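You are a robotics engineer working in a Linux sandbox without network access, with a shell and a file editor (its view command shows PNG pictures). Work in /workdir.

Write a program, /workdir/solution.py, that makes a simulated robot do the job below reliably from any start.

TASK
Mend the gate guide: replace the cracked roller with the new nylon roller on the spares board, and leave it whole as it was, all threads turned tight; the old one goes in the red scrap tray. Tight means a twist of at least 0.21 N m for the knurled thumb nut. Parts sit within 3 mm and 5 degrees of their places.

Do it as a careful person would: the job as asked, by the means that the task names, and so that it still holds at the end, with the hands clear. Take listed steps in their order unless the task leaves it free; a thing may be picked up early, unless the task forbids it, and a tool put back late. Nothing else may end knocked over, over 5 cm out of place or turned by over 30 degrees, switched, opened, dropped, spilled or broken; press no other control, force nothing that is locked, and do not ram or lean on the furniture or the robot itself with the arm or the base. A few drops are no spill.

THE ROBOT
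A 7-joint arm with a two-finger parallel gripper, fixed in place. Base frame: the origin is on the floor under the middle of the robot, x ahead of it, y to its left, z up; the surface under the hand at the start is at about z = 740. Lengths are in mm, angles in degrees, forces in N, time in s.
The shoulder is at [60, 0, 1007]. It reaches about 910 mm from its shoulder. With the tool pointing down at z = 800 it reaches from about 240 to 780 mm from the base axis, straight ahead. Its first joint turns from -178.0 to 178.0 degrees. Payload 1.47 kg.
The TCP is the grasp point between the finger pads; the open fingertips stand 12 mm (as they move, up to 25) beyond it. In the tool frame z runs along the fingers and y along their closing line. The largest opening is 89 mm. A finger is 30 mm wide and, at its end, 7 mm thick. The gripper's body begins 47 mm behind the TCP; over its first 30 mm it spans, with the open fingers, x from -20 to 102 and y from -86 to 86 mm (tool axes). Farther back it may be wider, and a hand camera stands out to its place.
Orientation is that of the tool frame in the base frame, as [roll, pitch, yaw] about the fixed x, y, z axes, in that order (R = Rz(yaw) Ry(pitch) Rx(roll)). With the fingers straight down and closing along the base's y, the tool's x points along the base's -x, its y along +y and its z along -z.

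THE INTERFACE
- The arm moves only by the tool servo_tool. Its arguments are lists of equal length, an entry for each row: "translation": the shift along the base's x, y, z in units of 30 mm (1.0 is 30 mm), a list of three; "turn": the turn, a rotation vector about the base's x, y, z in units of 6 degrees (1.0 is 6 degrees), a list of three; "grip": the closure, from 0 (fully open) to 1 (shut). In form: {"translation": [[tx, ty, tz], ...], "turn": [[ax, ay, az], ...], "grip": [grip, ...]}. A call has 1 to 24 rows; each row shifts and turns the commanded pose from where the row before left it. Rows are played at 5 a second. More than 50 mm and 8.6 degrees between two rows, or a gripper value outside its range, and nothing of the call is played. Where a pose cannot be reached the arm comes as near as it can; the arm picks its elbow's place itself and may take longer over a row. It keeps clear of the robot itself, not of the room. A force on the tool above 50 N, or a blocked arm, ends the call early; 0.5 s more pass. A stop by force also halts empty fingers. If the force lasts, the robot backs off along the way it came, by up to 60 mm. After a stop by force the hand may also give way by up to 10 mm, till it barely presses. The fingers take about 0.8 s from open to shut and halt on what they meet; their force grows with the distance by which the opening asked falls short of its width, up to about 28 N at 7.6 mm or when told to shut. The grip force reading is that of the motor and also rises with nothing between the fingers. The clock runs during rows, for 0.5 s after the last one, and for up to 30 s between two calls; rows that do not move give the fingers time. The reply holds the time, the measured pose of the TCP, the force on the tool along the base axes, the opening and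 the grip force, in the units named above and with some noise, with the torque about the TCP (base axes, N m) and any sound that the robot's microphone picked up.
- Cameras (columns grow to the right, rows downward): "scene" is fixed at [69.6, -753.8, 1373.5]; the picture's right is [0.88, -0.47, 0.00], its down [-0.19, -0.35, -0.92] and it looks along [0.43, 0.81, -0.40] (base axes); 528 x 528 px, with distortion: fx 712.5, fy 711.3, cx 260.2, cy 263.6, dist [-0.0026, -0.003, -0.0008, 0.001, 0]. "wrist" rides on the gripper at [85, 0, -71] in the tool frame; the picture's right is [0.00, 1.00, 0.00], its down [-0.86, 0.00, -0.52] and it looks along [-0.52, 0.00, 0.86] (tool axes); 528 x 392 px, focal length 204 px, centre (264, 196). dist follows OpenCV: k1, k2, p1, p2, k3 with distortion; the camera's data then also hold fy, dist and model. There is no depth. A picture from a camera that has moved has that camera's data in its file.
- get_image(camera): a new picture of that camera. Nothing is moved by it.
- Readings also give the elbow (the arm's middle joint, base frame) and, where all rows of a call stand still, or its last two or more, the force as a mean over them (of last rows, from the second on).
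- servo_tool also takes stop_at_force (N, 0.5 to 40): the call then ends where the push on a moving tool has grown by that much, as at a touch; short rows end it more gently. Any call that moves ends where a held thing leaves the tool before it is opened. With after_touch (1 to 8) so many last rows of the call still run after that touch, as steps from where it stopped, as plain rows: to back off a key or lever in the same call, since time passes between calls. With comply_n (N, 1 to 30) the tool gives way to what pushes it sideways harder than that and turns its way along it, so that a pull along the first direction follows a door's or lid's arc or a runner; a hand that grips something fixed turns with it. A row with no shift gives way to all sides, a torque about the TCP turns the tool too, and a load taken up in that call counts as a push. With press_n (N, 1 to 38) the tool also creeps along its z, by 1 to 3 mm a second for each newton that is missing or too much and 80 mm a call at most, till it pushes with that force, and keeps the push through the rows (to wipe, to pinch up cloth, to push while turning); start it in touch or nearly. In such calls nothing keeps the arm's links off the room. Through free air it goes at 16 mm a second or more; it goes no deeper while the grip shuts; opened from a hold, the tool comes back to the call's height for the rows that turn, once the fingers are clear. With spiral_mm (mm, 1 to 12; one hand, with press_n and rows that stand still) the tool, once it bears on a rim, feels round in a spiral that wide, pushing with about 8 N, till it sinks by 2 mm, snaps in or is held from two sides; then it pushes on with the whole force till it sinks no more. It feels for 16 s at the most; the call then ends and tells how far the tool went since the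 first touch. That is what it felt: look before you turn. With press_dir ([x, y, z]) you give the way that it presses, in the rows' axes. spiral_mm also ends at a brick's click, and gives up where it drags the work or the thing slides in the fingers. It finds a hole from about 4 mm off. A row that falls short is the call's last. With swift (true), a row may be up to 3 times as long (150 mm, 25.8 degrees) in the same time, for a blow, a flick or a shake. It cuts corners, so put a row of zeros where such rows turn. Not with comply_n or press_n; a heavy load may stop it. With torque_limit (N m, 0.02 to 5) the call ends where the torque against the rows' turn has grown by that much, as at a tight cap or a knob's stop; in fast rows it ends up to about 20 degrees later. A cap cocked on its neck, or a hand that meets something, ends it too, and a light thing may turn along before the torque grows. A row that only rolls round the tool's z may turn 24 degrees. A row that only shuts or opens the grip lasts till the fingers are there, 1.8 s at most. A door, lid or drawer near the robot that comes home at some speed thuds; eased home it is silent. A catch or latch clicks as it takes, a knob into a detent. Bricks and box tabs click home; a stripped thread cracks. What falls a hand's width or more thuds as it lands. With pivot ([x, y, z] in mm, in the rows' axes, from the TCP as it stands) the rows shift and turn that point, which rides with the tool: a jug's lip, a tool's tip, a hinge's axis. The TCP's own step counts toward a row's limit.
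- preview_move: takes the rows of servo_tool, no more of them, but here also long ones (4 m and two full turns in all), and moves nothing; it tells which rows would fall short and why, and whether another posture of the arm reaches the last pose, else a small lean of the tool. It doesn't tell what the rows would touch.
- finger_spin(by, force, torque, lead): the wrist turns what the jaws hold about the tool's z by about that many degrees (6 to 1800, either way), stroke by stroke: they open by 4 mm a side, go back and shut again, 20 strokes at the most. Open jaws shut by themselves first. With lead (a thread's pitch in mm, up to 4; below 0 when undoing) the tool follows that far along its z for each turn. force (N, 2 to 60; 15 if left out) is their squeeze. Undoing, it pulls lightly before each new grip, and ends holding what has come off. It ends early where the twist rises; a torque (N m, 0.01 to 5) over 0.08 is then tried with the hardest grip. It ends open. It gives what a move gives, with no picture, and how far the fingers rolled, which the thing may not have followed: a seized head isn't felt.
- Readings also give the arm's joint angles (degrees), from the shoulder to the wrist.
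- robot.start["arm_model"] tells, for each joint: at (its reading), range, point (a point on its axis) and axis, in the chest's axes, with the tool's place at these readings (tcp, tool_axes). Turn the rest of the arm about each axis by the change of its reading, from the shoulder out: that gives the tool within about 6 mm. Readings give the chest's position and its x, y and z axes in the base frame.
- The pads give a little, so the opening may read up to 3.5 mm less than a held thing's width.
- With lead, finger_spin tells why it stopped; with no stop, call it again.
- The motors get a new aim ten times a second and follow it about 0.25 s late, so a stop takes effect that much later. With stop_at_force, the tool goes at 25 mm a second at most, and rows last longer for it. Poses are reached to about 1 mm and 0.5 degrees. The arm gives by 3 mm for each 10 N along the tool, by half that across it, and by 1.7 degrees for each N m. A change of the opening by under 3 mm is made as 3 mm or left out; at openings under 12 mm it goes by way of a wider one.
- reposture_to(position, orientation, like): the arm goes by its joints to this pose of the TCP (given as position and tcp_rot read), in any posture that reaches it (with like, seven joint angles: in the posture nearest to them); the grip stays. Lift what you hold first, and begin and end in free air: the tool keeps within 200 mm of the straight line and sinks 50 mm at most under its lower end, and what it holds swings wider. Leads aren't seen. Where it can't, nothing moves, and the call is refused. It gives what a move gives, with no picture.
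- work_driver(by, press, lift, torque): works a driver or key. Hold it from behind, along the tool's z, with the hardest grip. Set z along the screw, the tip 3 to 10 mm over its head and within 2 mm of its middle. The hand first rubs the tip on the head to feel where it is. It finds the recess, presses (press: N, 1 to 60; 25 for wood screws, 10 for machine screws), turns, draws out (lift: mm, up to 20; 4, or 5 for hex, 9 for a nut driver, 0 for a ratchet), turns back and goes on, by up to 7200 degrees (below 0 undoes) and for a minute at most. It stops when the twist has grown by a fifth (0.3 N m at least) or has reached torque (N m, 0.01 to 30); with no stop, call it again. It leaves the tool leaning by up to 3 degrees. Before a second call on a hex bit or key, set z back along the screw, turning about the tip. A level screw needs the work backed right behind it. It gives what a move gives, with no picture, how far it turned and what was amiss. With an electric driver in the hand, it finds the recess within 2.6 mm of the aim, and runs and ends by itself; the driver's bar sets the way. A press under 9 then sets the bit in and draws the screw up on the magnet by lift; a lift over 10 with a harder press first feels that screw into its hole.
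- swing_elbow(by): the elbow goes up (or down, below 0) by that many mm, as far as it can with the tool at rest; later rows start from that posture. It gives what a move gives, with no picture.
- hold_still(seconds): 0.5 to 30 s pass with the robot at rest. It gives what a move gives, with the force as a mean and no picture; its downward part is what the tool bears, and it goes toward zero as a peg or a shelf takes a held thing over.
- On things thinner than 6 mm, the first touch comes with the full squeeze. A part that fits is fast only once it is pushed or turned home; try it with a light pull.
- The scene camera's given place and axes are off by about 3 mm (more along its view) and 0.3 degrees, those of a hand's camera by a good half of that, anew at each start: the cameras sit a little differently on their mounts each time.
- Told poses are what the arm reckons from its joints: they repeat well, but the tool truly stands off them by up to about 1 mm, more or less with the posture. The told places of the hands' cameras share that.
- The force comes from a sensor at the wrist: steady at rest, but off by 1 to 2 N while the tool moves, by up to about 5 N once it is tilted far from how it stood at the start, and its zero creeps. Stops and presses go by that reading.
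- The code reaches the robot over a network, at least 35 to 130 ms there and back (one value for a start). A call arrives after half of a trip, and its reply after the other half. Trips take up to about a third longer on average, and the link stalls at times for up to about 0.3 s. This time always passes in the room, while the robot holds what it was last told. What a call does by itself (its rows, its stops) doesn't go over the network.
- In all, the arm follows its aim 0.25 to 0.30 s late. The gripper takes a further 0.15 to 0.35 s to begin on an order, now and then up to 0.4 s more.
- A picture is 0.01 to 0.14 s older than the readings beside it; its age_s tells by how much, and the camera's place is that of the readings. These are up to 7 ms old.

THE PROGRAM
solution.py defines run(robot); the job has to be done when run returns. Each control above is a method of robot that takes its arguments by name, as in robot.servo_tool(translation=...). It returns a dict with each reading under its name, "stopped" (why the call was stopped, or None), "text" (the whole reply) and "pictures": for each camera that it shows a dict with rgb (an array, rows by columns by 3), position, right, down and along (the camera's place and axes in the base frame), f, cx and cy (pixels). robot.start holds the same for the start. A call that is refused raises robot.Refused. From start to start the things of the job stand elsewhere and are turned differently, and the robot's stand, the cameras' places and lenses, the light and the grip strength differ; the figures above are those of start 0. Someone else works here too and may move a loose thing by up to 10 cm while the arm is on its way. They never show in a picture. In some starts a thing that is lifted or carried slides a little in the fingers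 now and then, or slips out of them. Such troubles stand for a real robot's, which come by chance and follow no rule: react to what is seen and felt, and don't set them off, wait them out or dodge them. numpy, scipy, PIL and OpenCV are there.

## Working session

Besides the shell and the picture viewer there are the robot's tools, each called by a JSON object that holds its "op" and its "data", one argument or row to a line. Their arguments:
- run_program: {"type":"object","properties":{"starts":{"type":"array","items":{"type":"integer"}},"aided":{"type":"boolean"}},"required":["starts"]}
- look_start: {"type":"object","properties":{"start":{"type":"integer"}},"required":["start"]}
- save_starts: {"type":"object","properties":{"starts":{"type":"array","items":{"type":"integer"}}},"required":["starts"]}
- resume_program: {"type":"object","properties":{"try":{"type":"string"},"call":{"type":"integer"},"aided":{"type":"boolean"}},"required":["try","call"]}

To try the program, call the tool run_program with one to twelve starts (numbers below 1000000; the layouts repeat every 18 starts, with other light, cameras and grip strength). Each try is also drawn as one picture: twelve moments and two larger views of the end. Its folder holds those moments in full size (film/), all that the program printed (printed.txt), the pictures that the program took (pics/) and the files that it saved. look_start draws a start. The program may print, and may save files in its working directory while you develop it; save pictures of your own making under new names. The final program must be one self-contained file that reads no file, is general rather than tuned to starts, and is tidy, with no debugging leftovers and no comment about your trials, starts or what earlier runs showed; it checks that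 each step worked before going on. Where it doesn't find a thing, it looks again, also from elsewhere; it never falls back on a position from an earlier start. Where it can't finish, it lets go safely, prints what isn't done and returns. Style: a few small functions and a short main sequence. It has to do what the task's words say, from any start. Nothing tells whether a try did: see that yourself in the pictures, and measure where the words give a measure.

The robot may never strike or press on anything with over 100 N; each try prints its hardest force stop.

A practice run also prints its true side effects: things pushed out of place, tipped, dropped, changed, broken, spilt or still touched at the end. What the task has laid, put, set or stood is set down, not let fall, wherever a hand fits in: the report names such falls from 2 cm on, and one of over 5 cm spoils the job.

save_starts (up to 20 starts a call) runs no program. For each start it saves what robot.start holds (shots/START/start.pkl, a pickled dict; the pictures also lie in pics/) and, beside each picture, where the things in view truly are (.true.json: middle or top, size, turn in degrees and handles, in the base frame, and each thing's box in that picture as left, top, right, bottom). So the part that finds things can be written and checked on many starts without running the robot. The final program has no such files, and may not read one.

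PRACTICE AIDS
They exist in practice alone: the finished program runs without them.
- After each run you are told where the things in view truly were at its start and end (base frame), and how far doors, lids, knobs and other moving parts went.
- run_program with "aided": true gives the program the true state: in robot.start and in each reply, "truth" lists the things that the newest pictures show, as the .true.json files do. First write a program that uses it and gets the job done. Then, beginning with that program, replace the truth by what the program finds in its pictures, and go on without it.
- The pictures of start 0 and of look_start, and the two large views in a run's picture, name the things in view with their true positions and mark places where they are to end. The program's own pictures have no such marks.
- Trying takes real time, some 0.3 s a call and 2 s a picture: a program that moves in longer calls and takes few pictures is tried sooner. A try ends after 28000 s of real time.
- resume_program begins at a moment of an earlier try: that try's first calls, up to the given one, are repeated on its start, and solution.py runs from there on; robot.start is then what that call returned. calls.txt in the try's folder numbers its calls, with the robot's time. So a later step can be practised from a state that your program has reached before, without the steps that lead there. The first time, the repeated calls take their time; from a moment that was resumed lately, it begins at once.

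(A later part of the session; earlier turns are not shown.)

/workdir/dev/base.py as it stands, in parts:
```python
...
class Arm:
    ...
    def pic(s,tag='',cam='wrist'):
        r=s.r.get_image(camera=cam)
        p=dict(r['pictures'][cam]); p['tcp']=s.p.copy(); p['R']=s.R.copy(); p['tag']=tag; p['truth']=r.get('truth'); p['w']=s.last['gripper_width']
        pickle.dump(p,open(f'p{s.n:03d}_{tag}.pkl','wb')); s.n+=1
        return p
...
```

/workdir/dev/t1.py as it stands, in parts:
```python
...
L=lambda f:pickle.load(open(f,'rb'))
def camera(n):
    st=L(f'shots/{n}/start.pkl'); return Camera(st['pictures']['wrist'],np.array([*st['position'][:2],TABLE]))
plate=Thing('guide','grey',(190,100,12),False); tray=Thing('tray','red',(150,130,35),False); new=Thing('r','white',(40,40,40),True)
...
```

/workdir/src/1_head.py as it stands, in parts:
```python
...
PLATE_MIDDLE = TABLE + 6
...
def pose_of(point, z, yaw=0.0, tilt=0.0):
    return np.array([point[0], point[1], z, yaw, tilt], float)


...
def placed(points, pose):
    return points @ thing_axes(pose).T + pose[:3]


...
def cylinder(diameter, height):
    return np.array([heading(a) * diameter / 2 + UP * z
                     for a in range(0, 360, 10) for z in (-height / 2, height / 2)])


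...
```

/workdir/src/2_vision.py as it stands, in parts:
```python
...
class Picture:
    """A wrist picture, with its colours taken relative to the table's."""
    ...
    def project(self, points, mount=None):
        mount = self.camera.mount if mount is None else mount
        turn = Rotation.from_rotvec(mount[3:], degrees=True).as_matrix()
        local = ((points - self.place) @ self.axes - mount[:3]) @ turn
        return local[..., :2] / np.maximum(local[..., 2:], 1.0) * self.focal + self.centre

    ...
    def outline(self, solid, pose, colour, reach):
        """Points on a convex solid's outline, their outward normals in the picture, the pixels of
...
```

```bash
cd /workdir && cat src/2_vision.py && cat dev/t1.py
```

```text
# ---------------------------------------------------------------- pictures

def ramp(values, zero, one):
    return np.clip((values - zero) / (one - zero), 0, 1)


def blur(image, sigma):
    return cv2.GaussianBlur(image, (0, 0), sigma)


class Camera:
    """What is learnt about the wrist camera: the table's colour in it, and how it is mounted."""

    def __init__(self, first_picture, under_hand):
        self.mount = np.zeros(6)        # shift (mm) and turn (degrees) in its own axes
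        self.wood = np.ones(3)
        patch = under_hand + np.array([(x, y, 0) for x in range(-150, 151, 6) for y in range(-150, 151, 6)])
        picture = Picture(self, first_picture, FULL_OPENING)
        pixels = picture.project(patch)
        column, row = pixels[picture.sample(picture.visible, pixels) > 0.9].round().astype(int).T
        colours = blur(first_picture["rgb"].astype(np.float32), 1.5)[row, column] + 1
        colours /= colours.mean(1, keepdims=True)
        for spread in (1.0, 0.08, 0.05):
            self.wood = np.median(colours[np.abs(colours - self.wood).max(1) < spread], axis=0)


class Picture:
    """A wrist picture, with its colours taken relative to the table's."""

    def __init__(self, camera, data, opening):
        self.camera = camera
        self.place = np.array(data["position"], float)
        self.axes = np.column_stack([data["right"], data["down"], data["along"]])
        self.focal = np.array([data["f"], data.get("fy", data["f"])])
        self.centre = np.array([data["cx"], data["cy"]], float)
        rgb = data["rgb"].astype(np.float32)
        if data.get("dist") is not None:
            matrix = np.array([[self.focal[0], 0, data["cx"]], [0, self.focal[1], data["cy"]], [0, 0, 1]])
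            rgb = cv2.undistort(rgb, matrix, np.array(data["dist"], float))
        self.visible = self.past_the_hand(rgb.shape[:2], opening)
        self.read_colours(rgb / camera.wood.astype(np.float32))

    def past_the_hand(self, shape, opening):
        visible = np.ones(shape, np.float32)
        tool_to_camera = np.array([[0, 1, 0], [-0.856, 0, -0.518], [-0.518, 0, 0.856]])
        for low, high in hand_boxes(opening)[:4]:
            local = (box(low - 2, high + 2) - CAMERA) @ tool_to_camera.T
            pixels = local[:, :2] / local[:, 2:] * self.focal + self.centre
            cv2.fillConvexPoly(visible, cv2.convexHull(pixels.astype(np.int32)), 0)
        visible[int(self.centre[1] + 0.5 * self.focal[1]):] = 0
        return visible

    def read_colours(self, rgb):
        """Edge images, free of the table's grain and shadows, and soft masks, for each colour."""
        red, green, blue = cv2.split(blur(rgb, 0.7))
        light = (red + green + blue) / 3
        warm, olive, yellow = (blur(channel, 0.8) / (blur(light, 0.8) + 5) for channel in
                               (red - blue, 2 * green - red - blue, green - blue))
        wood = (np.abs(blur(warm, 2)) < 0.12) & (np.abs(blur(olive, 3)) < 0.04) & (self.visible > 0)
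        level = np.median(light[wood]) if wood.sum() > 2000 else np.median(light)
        grey, brass = ramp(warm, -0.12, -0.22), ramp(yellow, 0.2, 0.35) * ramp(olive, -0.05, 0.1)
        self.masks = {"wood": wood.astype(np.float32), "grey": grey, "brass": brass,
                      "white": grey * ramp(light / level, 1.0, 1.3), "red": ramp(olive, -0.2, -0.4),
                      "olive": ramp(blur(olive, 1), 0.04, 0.1) * (1 - brass)}
        scale = 0.5 * (level + light)
        self.edges = {"grey": (blue - red) / level, "white": (blue - red) / level,
                      "brass": 0.5 * (green - blue) / scale, "red": 0.5 * (red - green) / scale,
                      "olive": 2 * blur(olive, 0.8)}

    def project(self, points, mount=None):
        mount = self.camera.mount if mount is None else mount
        turn = Rotation.from_rotvec(mount[3:], degrees=True).as_matrix()
        local = ((points - self.place) @ self.axes - mount[:3]) @ turn
        return local[..., :2] / np.maximum(local[..., 2:], 1.0) * self.focal + self.centre

    @staticmethod
    def sample(image, pixels):
        return map_coordinates(image, [pixels[..., 1], pixels[..., 0]], order=1)

    def seen(self, colour, points):
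        """How much each of these points shows the colour; 0 where it can't be seen."""
        return self.sample(self.masks[colour] * self.visible, self.project(points))

    def outline(self, solid, pose, colour, reach):
        """Points on a convex solid's outline, their outward normals in the picture, the pixels of
        the edges found within reach of them, and how far off these are (NaN where there is none)."""
        pixels = self.project(placed(solid, pose))
        hull = cv2.convexHull(pixels.astype(np.float32), returnPoints=False).ravel()
        hull = np.r_[hull, hull[0]]
        sides = np.diff(pixels[hull], axis=0)
        ends = np.r_[0, np.cumsum(np.linalg.norm(sides, axis=1))]
        steps = np.arange(0.5, ends[-1], max(2.0, ends[-1] / 250))
        points = np.column_stack([np.interp(steps, ends, solid[hull, k]) for k in range(3)])
        normals = sides[np.searchsorted(ends, steps) - 1][:, ::-1] * [1, -1]
        normals /= np.linalg.norm(normals, axis=1, keepdims=True)
        at = self.project(placed(points, pose))
        offsets = np.arange(-reach - 1.5, reach + 1.6, 0.5)
        lines = at[:, None] + normals[:, None] * offsets[:, None]
        clear = self.sample(self.visible, lines).min(1) > 0.9
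        along = normals[:, None, ::-1] * [1, -1]
        profile = sum(self.sample(self.edges[colour], lines + k * along) for k in (-1, 0, 1)) / 3
        drop, offsets = profile[:, :-4] - profile[:, 4:], offsets[2:-2]
        best = np.argmax(drop[:, 1:-1], axis=1) + 1
        before, peak, after = (drop[np.arange(len(drop)), best + k] for k in (-1, 0, 1))
        off = offsets[best] + 0.25 * (after - before) / np.maximum(2 * peak - before - after, 1e-6)
        off[(peak < 0.035) | (peak < np.maximum(before, after))] = np.nan
        return points[clear], normals[clear], (at + normals * off[:, None])[clear], off[clear]


def fit(pictures, solids, pose, free, reaches=(8, 4, 2, 2), calibrate=False):
    """Moves the free entries of a pose (and, to calibrate, the camera's mount) till the outlines of
    the solids (points, colour) lie on edges. Gives the pose and the share of the outline that does."""
    camera, pose, free = pictures[0].camera, np.array(pose, float), list(free)
    expected = np.array([1.7, 1.7, 3.0, 0.2, 0.2, 0.2])

    def trace(reach):
        return [(picture, *picture.outline(solid, pose, colour, reach))
                for picture in pictures for solid, colour in solids]

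    def misses(values, outlines):
        trial = pose.copy()
        trial[free] = values[:len(free)]
        mount = values[len(free):] if calibrate else None
        rows = [np.nan_to_num(((picture.project(placed(points, trial), mount) - edges) * normals).sum(1))
                for picture, points, normals, edges, _ in outlines]
        rows.append(0.02 * (trial - pose))
        return np.concatenate(rows + ([np.tile(0.15 * mount / expected, 20)] if calibrate else []))

    for reach in reaches:
        values = least_squares(misses, np.r_[pose[free], camera.mount if calibrate else []], args=(trace(reach),),
                               loss="cauchy", f_scale=reach / 4, max_nfev=8).x
        pose[free] = values[:len(free)]
        if calibrate:
            camera.mount = values[len(free):]
    off = np.concatenate([outline[-1] for outline in trace(3)])
    return pose, np.nan_to_num(np.exp(-0.5 * off ** 2)).sum() / max(len(off), 25 * len(pictures))


MAP_STEP = 4
MAP = np.mgrid[-500.0:1050:MAP_STEP, -1000:1000:MAP_STEP, 0:1][..., 0].transpose(1, 2, 0)   # level grid of points


def candidates(picture, thing, height, least):
    """Poses, best first, at which a picture shows a patch of the thing's colour and size."""
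    colour = picture.seen(thing.colour, MAP + UP * height)
    unseen = 1 - picture.sample(picture.visible, picture.project(MAP + UP * height))
    half = np.array(thing.size[:2]) / 2
    cells = int(half[0] + 45) // MAP_STEP
    x, y = np.mgrid[-cells:cells + 1, -cells:cells + 1] * MAP_STEP
    yaws = [0] if thing.round else range(0, 180, 6)
    scores = []
    for u, v, _ in map(heading, yaws):
        out = (np.hypot(x, y) - half[0] if thing.round else
               np.maximum(np.abs(x * u + y * v) - half[0], np.abs(y * u - x * v) - half[1]))
        inside, around = (out < 0) * 1.0, ((out > 0.4 * min(half[1], 25)) & (out < 24)) * 1.0
        scores.append(cv2.filter2D(colour, -1, inside / inside.sum())
                      - cv2.filter2D(colour + 0.5 * unseen, -1, around / around.sum()))
    score, which, found = np.max(scores, axis=0), np.argmax(scores, axis=0), []
    while score.max() > least and len(found) < 8:
        cell = np.unravel_index(score.argmax(), score.shape)
        found.append(pose_of(MAP[cell], height, yaws[which[cell]]))
        score[np.linalg.norm(MAP - MAP[cell], axis=2) < max(30, half[0])] = 0
    return found
import pickle,glob,time,sys
exec(open('src/1_head.py').read()+open('src/2_vision.py').read())
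np.set_printoptions(precision=2,suppress=True,linewidth=200)
L=lambda f:pickle.load(open(f,'rb'))
def camera(n):
    st=L(f'shots/{n}/start.pkl'); return Camera(st['pictures']['wrist'],np.array([*st['position'][:2],TABLE]))
plate=Thing('guide','grey',(190,100,12),False); tray=Thing('tray','red',(150,130,35),False); new=Thing('r','white',(40,40,40),True)
if __name__=='__main__':
  for d in sorted(glob.glob('runs/005_*')):
    n=int(d.split('start')[1]); cam=camera(n)
    D=[L(f) for f in sorted(glob.glob(d+'/p00[0-6]*.pkl'))]; t0=time.time()
    P=[Picture(cam,x,x['w']) for x in D]
    tr=[t for t in D[0]['truth'] if t['name']=='gate guide base'][0]
    C=candidates(P[0],plate,PLATE_MIDDLE,0.4); 
    g,q=fit(P[:1],[(plate.points,'grey')],C[0],(0,1,3))
    nuts=[(cylinder(30,10)+[s*45,0,92],'brass') for s in(1,-1)]
    g2,q2=fit(P[:6],[(plate.points,'grey')]+nuts,g,(0,1,3),(8,5,3,2,2),calibrate=True)
    print(n,'wood',cam.wood,len(C),'q %.2f %.2f'%(q,q2),'err',g2[:2]-tr['centre'][:2],'%.1f'%wrap(g2[3]-tr['yaw'],180),'mount',cam.mount,'t %.1f'%(time.time()-t0))
    print('    plate per view',*[(lambda r:'%s%.2f'%((r[0]-g2)[[0,1,3]],r[1]))(fit([p],[(plate.points,'grey')],g2,(0,1,3),(4,2,2))) for p in P[1:]])
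    print('    nuts',*[(lambda r:'%s%.2f'%((r[0]-g2)[[0,1,2]],r[1]))(fit(P[1:],[k],g2,(0,1,2),(4,2,2))) for k in nuts],'plate z',(fit(P[1:],[(plate.points,'grey')],g2,(0,1,2,3),(4,2,2))[0]-g2)[:4], 'tray',[c[:2] for c in candidates(P[0],tray,TABLE+25,0.4)],'new',[c[:2] for c in candidates(P[0],new,TABLE+35,0.3)])
```

```bash
cd /workdir && cat dev/base.py && cat dev/e5.py; nproc; free -g
```

```text
import numpy as np, cv2, pickle, math
from scipy.spatial.transform import Rotation as Rot
LOG=open('log.txt','w')
def log(*a): print(*a,file=LOG,flush=True)
def wrap(a): return (a+180)%360-180
def down(yaw,lean=0):
    return Rot.from_euler('ZY',[yaw,-lean],degrees=True).as_matrix()@np.diag([1.,-1,-1])
def tip(w): return 12+math.sqrt(55**2-(w/2-9)**2)-42.04
class Arm:
    def __init__(s,robot):
        s.r=robot; s.n=0; s.take(robot.start); s.w=s.last['gripper_width']; s.sync(); s.lean=0
    def sync(s): s.cp=s.p.copy(); s.cR=s.R.copy(); s.cyaw=s.yaw; s.clean=math.degrees(math.asin(s.R[2,0]))
    def take(s,rep):
        s.last=rep
        s.p=np.array(rep['position'],float); s.R=Rot.from_euler('xyz',rep['tcp_rot'],degrees=True).as_matrix()
        y=math.degrees(math.atan2(s.R[1,0],s.R[0,0]))
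        ref=math.degrees(math.atan2(s.p[1],s.p[0]-60))-rep['joint angles'][6]
        s.yaw=ref+wrap(y-ref)
        return rep
    def extra(s):
        keep=[l for l in s.last['text'].split('\n') if l.split(':')[0] not in ('time','position','tcp_rot','wrist_force','moment','gripper_width','finger_force','joint angles','elbow','chest position','chest axes',"joints allow a turn about the tool's z of")]
        return ' | '.join(keep)
    def say(s,tag=''):
        r=s.last
        log(tag,'t',r['time'],'p',r['position'],'rot',r['tcp_rot'],'F',r['wrist_force'],'M',r['moment'],'w',r['gripper_width'],r['finger_force'],'j7',r['joint angles'][6],s.extra())
    def g(s): return float(np.clip(1-s.w/89,0,1))
    def move(s,p=None,yaw=None,step=40,w=None,lean=None,**kw):
        if w is not None: s.w=w
        if lean is not None: s.lean=lean
        p=s.cp if p is None else np.array(p,float); yaw=s.cyaw if yaw is None else yaw
        d=p-s.cp; dy=yaw-s.cyaw; dl=s.lean-s.clean
        n=max(1,int(math.ceil(max(np.linalg.norm(d)/step,math.hypot(dy,dl)/8))))
        Rs=[Rot.from_matrix(s.cR)]+[Rot.from_matrix(down(s.cyaw+dy*i/n,s.clean+dl*i/n)) for i in range(1,n+1)]
        T=[(d/n/30).tolist()]*n; A=[((Rs[i+1]*Rs[i].inv()).as_rotvec(degrees=True)/6).tolist() for i in range(n)]
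        s.cp=p.copy(); s.cR=down(yaw,s.lean); s.cyaw=yaw; s.clean=s.lean
        for i in range(0,n,24):
            s.take(s.r.servo_tool(translation=T[i:i+24],turn=A[i:i+24],grip=[s.g()]*len(T[i:i+24]),**kw))
            if s.last['stopped']:
                if 'stop_at_force' in kw: s.cp[2]=s.p[2]
                else: s.say('STOPPED'); s.sync()
                break
        return s.last
    def exact(s,p,yaw=None,**kw):
        p=np.array(p,float); s.move(p,yaw,**kw)
        for i in range(3):
            e=p-s.p
            if np.linalg.norm(e)<0.5: break
            s.move(s.cp+0.8*e); s.cp=p.copy()
    def dz(s,d,**kw): return s.move(s.cp+[0,0,d],**kw)
    def toz(s,z,**kw): return s.move([*s.cp[:2],z],**kw)
    def grip(s,w):
        s.w=w
        return s.take(s.r.servo_tool(translation=[[0,0,0]],turn=[[0,0,0]],grip=[s.g()]))
    def spin(s,**kw):
        r=s.take(s.r.finger_spin(**kw)); s.sync(); s.w=r['gripper_width'] if r['finger_force']<3 else 0; s.say('spin'); return r
    def pic(s,tag='',cam='wrist'):
        r=s.r.get_image(camera=cam)
        p=dict(r['pictures'][cam]); p['tcp']=s.p.copy(); p['R']=s.R.copy(); p['tag']=tag; p['truth']=r.get('truth'); p['w']=s.last['gripper_width']
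        pickle.dump(p,open(f'p{s.n:03d}_{tag}.pkl','wb')); s.n+=1
        return p
    def tru(s,name,tag='t'):
        return [(t['centre'],t['yaw'],t['tilt']) for t in (s.pic(tag)['truth'] or []) if name in t['name']]
def hd(a): return np.array([math.cos(math.radians(a)),math.sin(math.radians(a))])
def bearing(p): return math.degrees(math.atan2(p[1],p[0]-60))
def run(robot):
    a=Arm(robot); T=robot.start['truth']
    f=lambda n:[t for t in T if t['name']==n]
    base=f('gate guide base')[0]; c=np.array(base['centre'][:2]); b=bearing(c)
    cfg={548:(0,0,25,1),534:(0.8,0,15,0),595:(0,1.2,25,0),498:(1.6,0,25,1),542:(0,2.2,15,1),559:(-3,0,25,1)}[int(c[0])]
    log('cfg',cfg); ex,ey,force,pre=cfg
    yaw=b+wrap(base['yaw']-b); u=hd(yaw); v=hd(yaw-90); E=ex*u+ey*v
    def guide(tag):
        a.toz(max(a.cp[2],890)); a.move([*c,890],yaw); a.move()
        t=a.pic(tag)['truth']; g=[x for x in t if x['name']=='gate guide base'][0]
        log(tag,[(x['name'][-6:],*x['centre'],x['yaw'],x['tilt']) for x in t if x['centre' if 'centre' in x else 'top'][2]>780 and x['name']!='leaflet'])
        cc=np.array(g['centre'][:2]); return cc,cc+45*hd(g['yaw']),cc-45*hd(g['yaw']),yaw+wrap(g['yaw']-yaw)
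    def park(P,z,w,tag):
        a.toz(890,step=15); a.move([*P,890],yaw,step=20); a.toz(z+12,step=20); a.toz(z-10,step=2,stop_at_force=2)
        a.grip(w); a.toz(810); a.move(); log('parked',tag,a.tru(tag,'over_'+tag)); a.toz(890)
    def pick(P,z,w,name):
        a.move([*P,890],yaw,w=w); a.toz(810); a.move()
        L=[t for t in a.pic('find')['truth'] if name in t['name'] and t['centre'][2]<770]
        t=min(L,key=lambda t:np.linalg.norm(np.array(t['centre'][:2])-P))
        a.exact([*t['centre'][:2],z],step=15); a.grip(0); a.move(); a.pic('grip_'+name[:3]); a.toz(890,step=20)
    def insert(S,y,ztop,zend,w,tag):
        a.move([*(S+E),ztop+12],y,step=20); a.exact([*(S+E),ztop+4]); a.say(tag+' above')
        a.toz(zend-4,step=3,stop_at_force=4); a.say(tag+' down %.1f'%(a.p[2]-zend))
        if a.p[2]>zend+2.5:
            a.take(robot.servo_tool(translation=[[0,0,0]]*3,turn=[[0,0,0]]*3,grip=[1]*3,press_n=8,spiral_mm=4)); a.sync(); a.say(tag+' spiral %.1f'%(a.p[2]-zend))
            if a.p[2]>zend+2.5: a.toz(zend-4,step=3,stop_at_force=4); a.say(tag+' down %.1f'%(a.p[2]-zend))
        if w: a.grip(w); a.toz(890,step=15)
    PN=(c+130*v+70*u,c+130*v); PB=c+205*v; PS=c+130*v-70*u
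    a.move([*c,1000],yaw)
    for k in (0,1):
        S=guide('g')[1+k]
        a.move([*S,890],yaw,w=48); a.exact([*S,831+tip(30)],step=15); a.say('at nut')
        for i in range(8):
            r=a.spin(by=-1800,lead=-1.25,force=force,**({'torque':0.6} if i==0 else {})); a.pic('spin')
            if r['finger_force']>3 or r['stopped']: break
        park(PN[k],768,50,'nut')
    C,A,B,y=guide('g')
    a.move([*C,890],y,w=50); a.exact([*C,817+tip(32)],step=15); a.grip(0); a.say('bridge'); a.dz(22,step=3)
    park(PB,738+tip(32),50,'bridge')
    C,A,B,y=guide('g')
    a.move([*A,890],y,w=44); a.exact([*A,807.5+tip(24)],step=15); a.grip(0); a.dz(36,step=4)
    park(PS,741.5+tip(24),44,'spacer')
    C,A,B,y=guide('g')
    a.move([*A,890],y,w=60); a.exact([*A,784+tip(40)],step=15); a.grip(0); z=a.p[2]; a.dz(85,step=5)
    insert(A,y,z+72,z,56,'roller')
    C,A,B,y=guide('g')
    pick(PS,741.5+tip(24),44,'spacer'); insert(A,y,839.5+tip(24),807.5+tip(24),44,'spacer')
    C,A,B,y=guide('g')
    pick(PB,741.5+tip(32),50,'bridge'); a.pic('held_bridge'); insert(C,y,839.5+tip(32),820.5+tip(32),50,'bridge')
    for k in (0,1):
        S=guide('g')[1+k]
        pick(PN[k],744+tip(30),50,'nut'); a.move([*S,890],yaw); insert(S,yaw,842+tip(30),840+tip(30),0,'nut')
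        log(a.tru('nut','seat'))
        if pre:
            n=8
            a.take(robot.servo_tool(translation=[[0,0,0]]*n,turn=[[0,0,-1.4]]*n,grip=[1]*n,press_n=4)); a.sync(); a.say('preturn'); log(a.tru('nut','seat'))
        for i in range(8):
            r=a.spin(by=1800,lead=1.25,force=force,torque=0.3); log(a.tru('nut','spin'))
            if r['stopped'] or 'stopped:' in r['text']: log(r['stopped'],list(r.keys())); break
        a.grip(50)
    guide('end')
2
               total        used        free      shared  buff/cache   available
Mem:               3           0           3           0           0           3
Swap:              0           0           0
```

```bash
cd /workdir && cat > dev/ov.py <<'EOF'
exec(open('dev/t1.py').read().split("if __name__")[0])
def overlay(pic,data,items,crop=None,S=4,edges=True,img=None):
    im=cv2.resize(data['rgb'] if img is None else img,None,fx=S,fy=S,interpolation=cv2.INTER_CUBIC)[:,:,::-1].copy()
    allp=[]
    for solid,pose,col in items:
        pts,n,e,off=pic.outline(solid,pose,col,3)
        at=pic.project(placed(pts,pose)); allp.append(at)
        for a,b in zip(at,e):
            cv2.circle(im,tuple(((a+.5)*S).astype(int)),1,(0,255,0),-1)
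            if edges and np.isfinite(b[0]): cv2.circle(im,tuple(((b+.5)*S).astype(int)),1,(0,0,255),-1)
    allp=np.vstack(allp); lo=np.maximum((allp.min(0)-15)*S,0).astype(int); hi=((allp.max(0)+15)*S).astype(int)
    return im[lo[1]:hi[1],lo[0]:hi[0]]
def tile(ims,cols,out):
    h=max(i.shape[0] for i in ims); w=max(i.shape[1] for i in ims)
    rows=(len(ims)+cols-1)//cols; o=np.zeros((rows*h,cols*w,3),np.uint8)
    for k,i in enumerate(ims): o[k//cols*h:k//cols*h+i.shape[0],k%cols*w:k%cols*w+i.shape[1]]=i
    cv2.imwrite(out,o)
if __name__=='__main__':
    n=int(sys.argv[1]); d=f'runs/005_start{n}'; cam=camera(n)
    D=[L(f) for f in sorted(glob.glob(d+'/p00[0-6]*.pkl'))]
    P=[Picture(cam,x,x['w']) for x in D]
    for t in D[1]['truth']: print(t)
    print({k:v for k,v in D[1].items() if k not in('rgb','truth')})
    tr=[t for t in D[0]['truth'] if t['name']=='gate guide base'][0]
    g=pose_of(tr['centre'],PLATE_MIDDLE,tr['yaw'])
    items=[(plate.points,g,'grey')]+[(cylinder(30,10)+[s*45,0,92],g,'brass') for s in(1,-1)]
    tile([overlay(P[i],D[i],items) for i in (1,2,3,6)],2,'/tmp/o.png')
EOF
python3 dev/ov.py 1
```

```text
{'name': 'gate guide base', 'centre': [542.0, 239.0, 789.0], 'size': [190.0, 100.0, 98.0], 'yaw': -128.0, 'tilt': 0, 'foot_top_z': [740.0, 838.0]}
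{'name': 'nylon roller', 'centre': [569.0, 274.0, 786.0], 'size': [40.0, 40.0, 40.0], 'yaw': -128.0, 'tilt': 0, 'foot_top_z': [766.0, 806.0]}
{'name': 'roller spacer', 'centre': [569.0, 274.0, 812.0], 'size': [24.0, 24.0, 12.0], 'yaw': -128.0, 'tilt': 0, 'foot_top_z': [806.0, 818.0]}
{'name': 'nylon roller', 'centre': [724.0, 530.0, 775.0], 'size': [40.0, 40.0, 40.0], 'yaw': -78.0, 'tilt': 0, 'foot_top_z': [755.0, 795.0]}
{'name': 'roller spacer', 'centre': [514.0, 204.0, 812.0], 'size': [24.0, 24.0, 12.0], 'yaw': -128.0, 'tilt': 0, 'foot_top_z': [806.0, 818.0]}
{'name': 'guide bridge', 'centre': [542.0, 239.0, 823.0], 'size': [136.0, 32.0, 8.0], 'yaw': -128.0, 'tilt': 0, 'foot_top_z': [819.0, 827.0]}
{'name': 'knurled thumb nut', 'centre': [569.0, 274.0, 835.0], 'size': [30.0, 30.0, 16.0], 'yaw': -128.0, 'tilt': 0, 'foot_top_z': [827.0, 843.0]}
{'name': 'knurled thumb nut', 'centre': [514.0, 204.0, 835.0], 'size': [30.0, 30.0, 16.0], 'yaw': -128.0, 'tilt': 0, 'foot_top_z': [827.0, 843.0]}
{'name': 'cracked roller', 'centre': [514.0, 204.0, 786.0], 'size': [40.0, 40.0, 40.0], 'yaw': -128.0, 'tilt': 0, 'foot_top_z': [766.0, 806.0]}
{'name': 'guide scrap', 'top': [695.0, 15.0, 744.0], 'size': [144.0, 124.0], 'yaw': -109.0}
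{'name': 'red scrap tray', 'centre': [695.0, 15.0, 757.0], 'size': [150.0, 130.0, 35.0], 'yaw': -109.0, 'tilt': 0, 'foot_top_z': [740.0, 775.0]}
{'name': 'leaflet', 'centre': [900.0, 310.0, 873.0], 'size': [420.0, 193.0, 265.0], 'yaw': -90.0, 'tilt': 0, 'foot_top_z': [740.0, 1005.0]}
{'name': 'spares board', 'centre': [680.0, 572.0, 747.0], 'size': [200.0, 200.0, 15.0], 'yaw': -85.0, 'tilt': 0, 'foot_top_z': [740.0, 755.0]}
{'position': array([619.9, 278.3, 999.4]), 'right': array([ 0.44, -0.9 , -0.  ]), 'down': array([-0.77, -0.38,  0.52]), 'along': array([-0.47, -0.23, -0.85]), 'f': 203.6, 'cx': 264.0, 'cy': 196.0, 'age_s': 0.026, 'tcp': array([542.9, 239.6, 929.6]), 'R': array([[ 0.9 ,  0.44, -0.  ],
       [ 0.44, -0.9 ,  0.  ],
       [-0.  , -0.  , -1.  ]]), 'tag': 'cal', 'w': 88.7}
```

View /tmp/o.png

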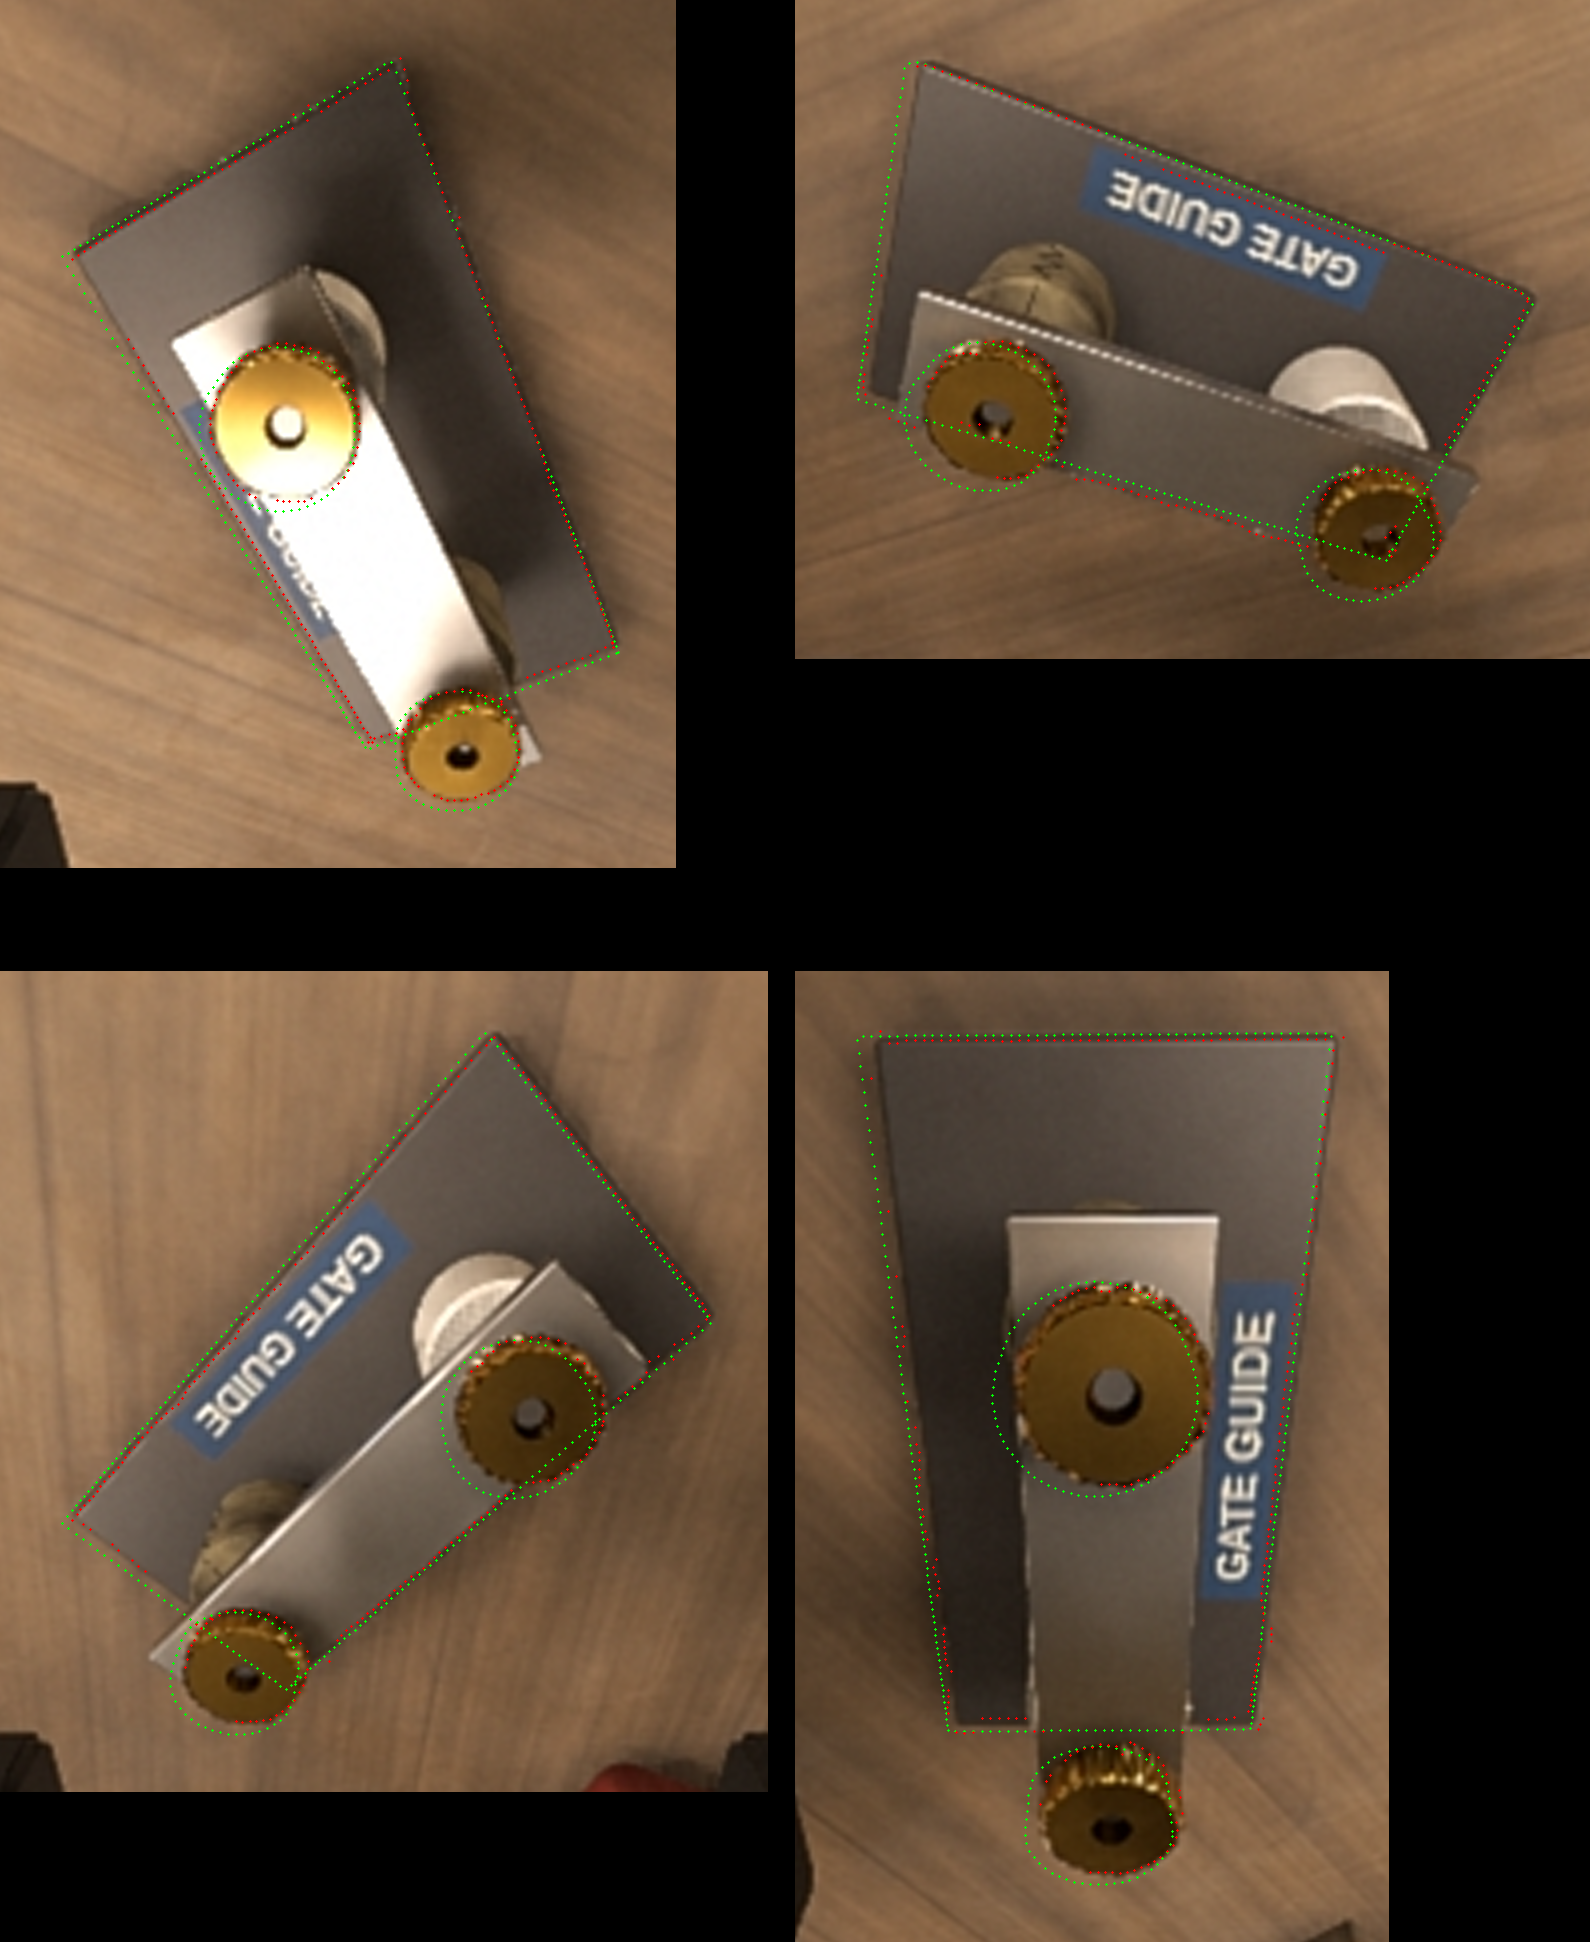

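```bash
cd /workdir && cat > dev/look1.py <<'EOF'
exec(open('dev/ov.py').read().split("if __name__=='__main__':\n    n=")[0])
ims=[]
for n,i in ((1,6),(5,6),(9,3),(12,2)):
    d=f'runs/005_start{n}'; cam=camera(n)
    x=L(sorted(glob.glob(d+'/p00[0-6]*.pkl'))[i]); p=Picture(cam,x,x['w'])
    tr=[t for t in x['truth'] if t['name']=='gate guide base'][0]
    g=pose_of(tr['centre'],PLATE_MIDDLE,tr['yaw'])
    px=p.project(placed(plate.points,g)); lo=np.maximum(px.min(0)-10,0).astype(int); hi=(px.max(0)+[10,30]).astype(int)
    cr=lambda im:cv2.resize(im[lo[1]:hi[1],lo[0]:hi[0]],None,fx=3,fy=3,interpolation=cv2.INTER_NEAREST)
    ims.append(cr(x['rgb'][:,:,::-1]))
    for c in('grey','brass'):
        e=p.edges[c]; ims.append(cr(cv2.cvtColor(np.clip(60+e*400,0,255).astype(np.uint8),cv2.COLOR_GRAY2BGR)))
tile(ims[:6],3,'/tmp/o.png')
EOF
python3 dev/look1.py
```

```text
(no output)
```

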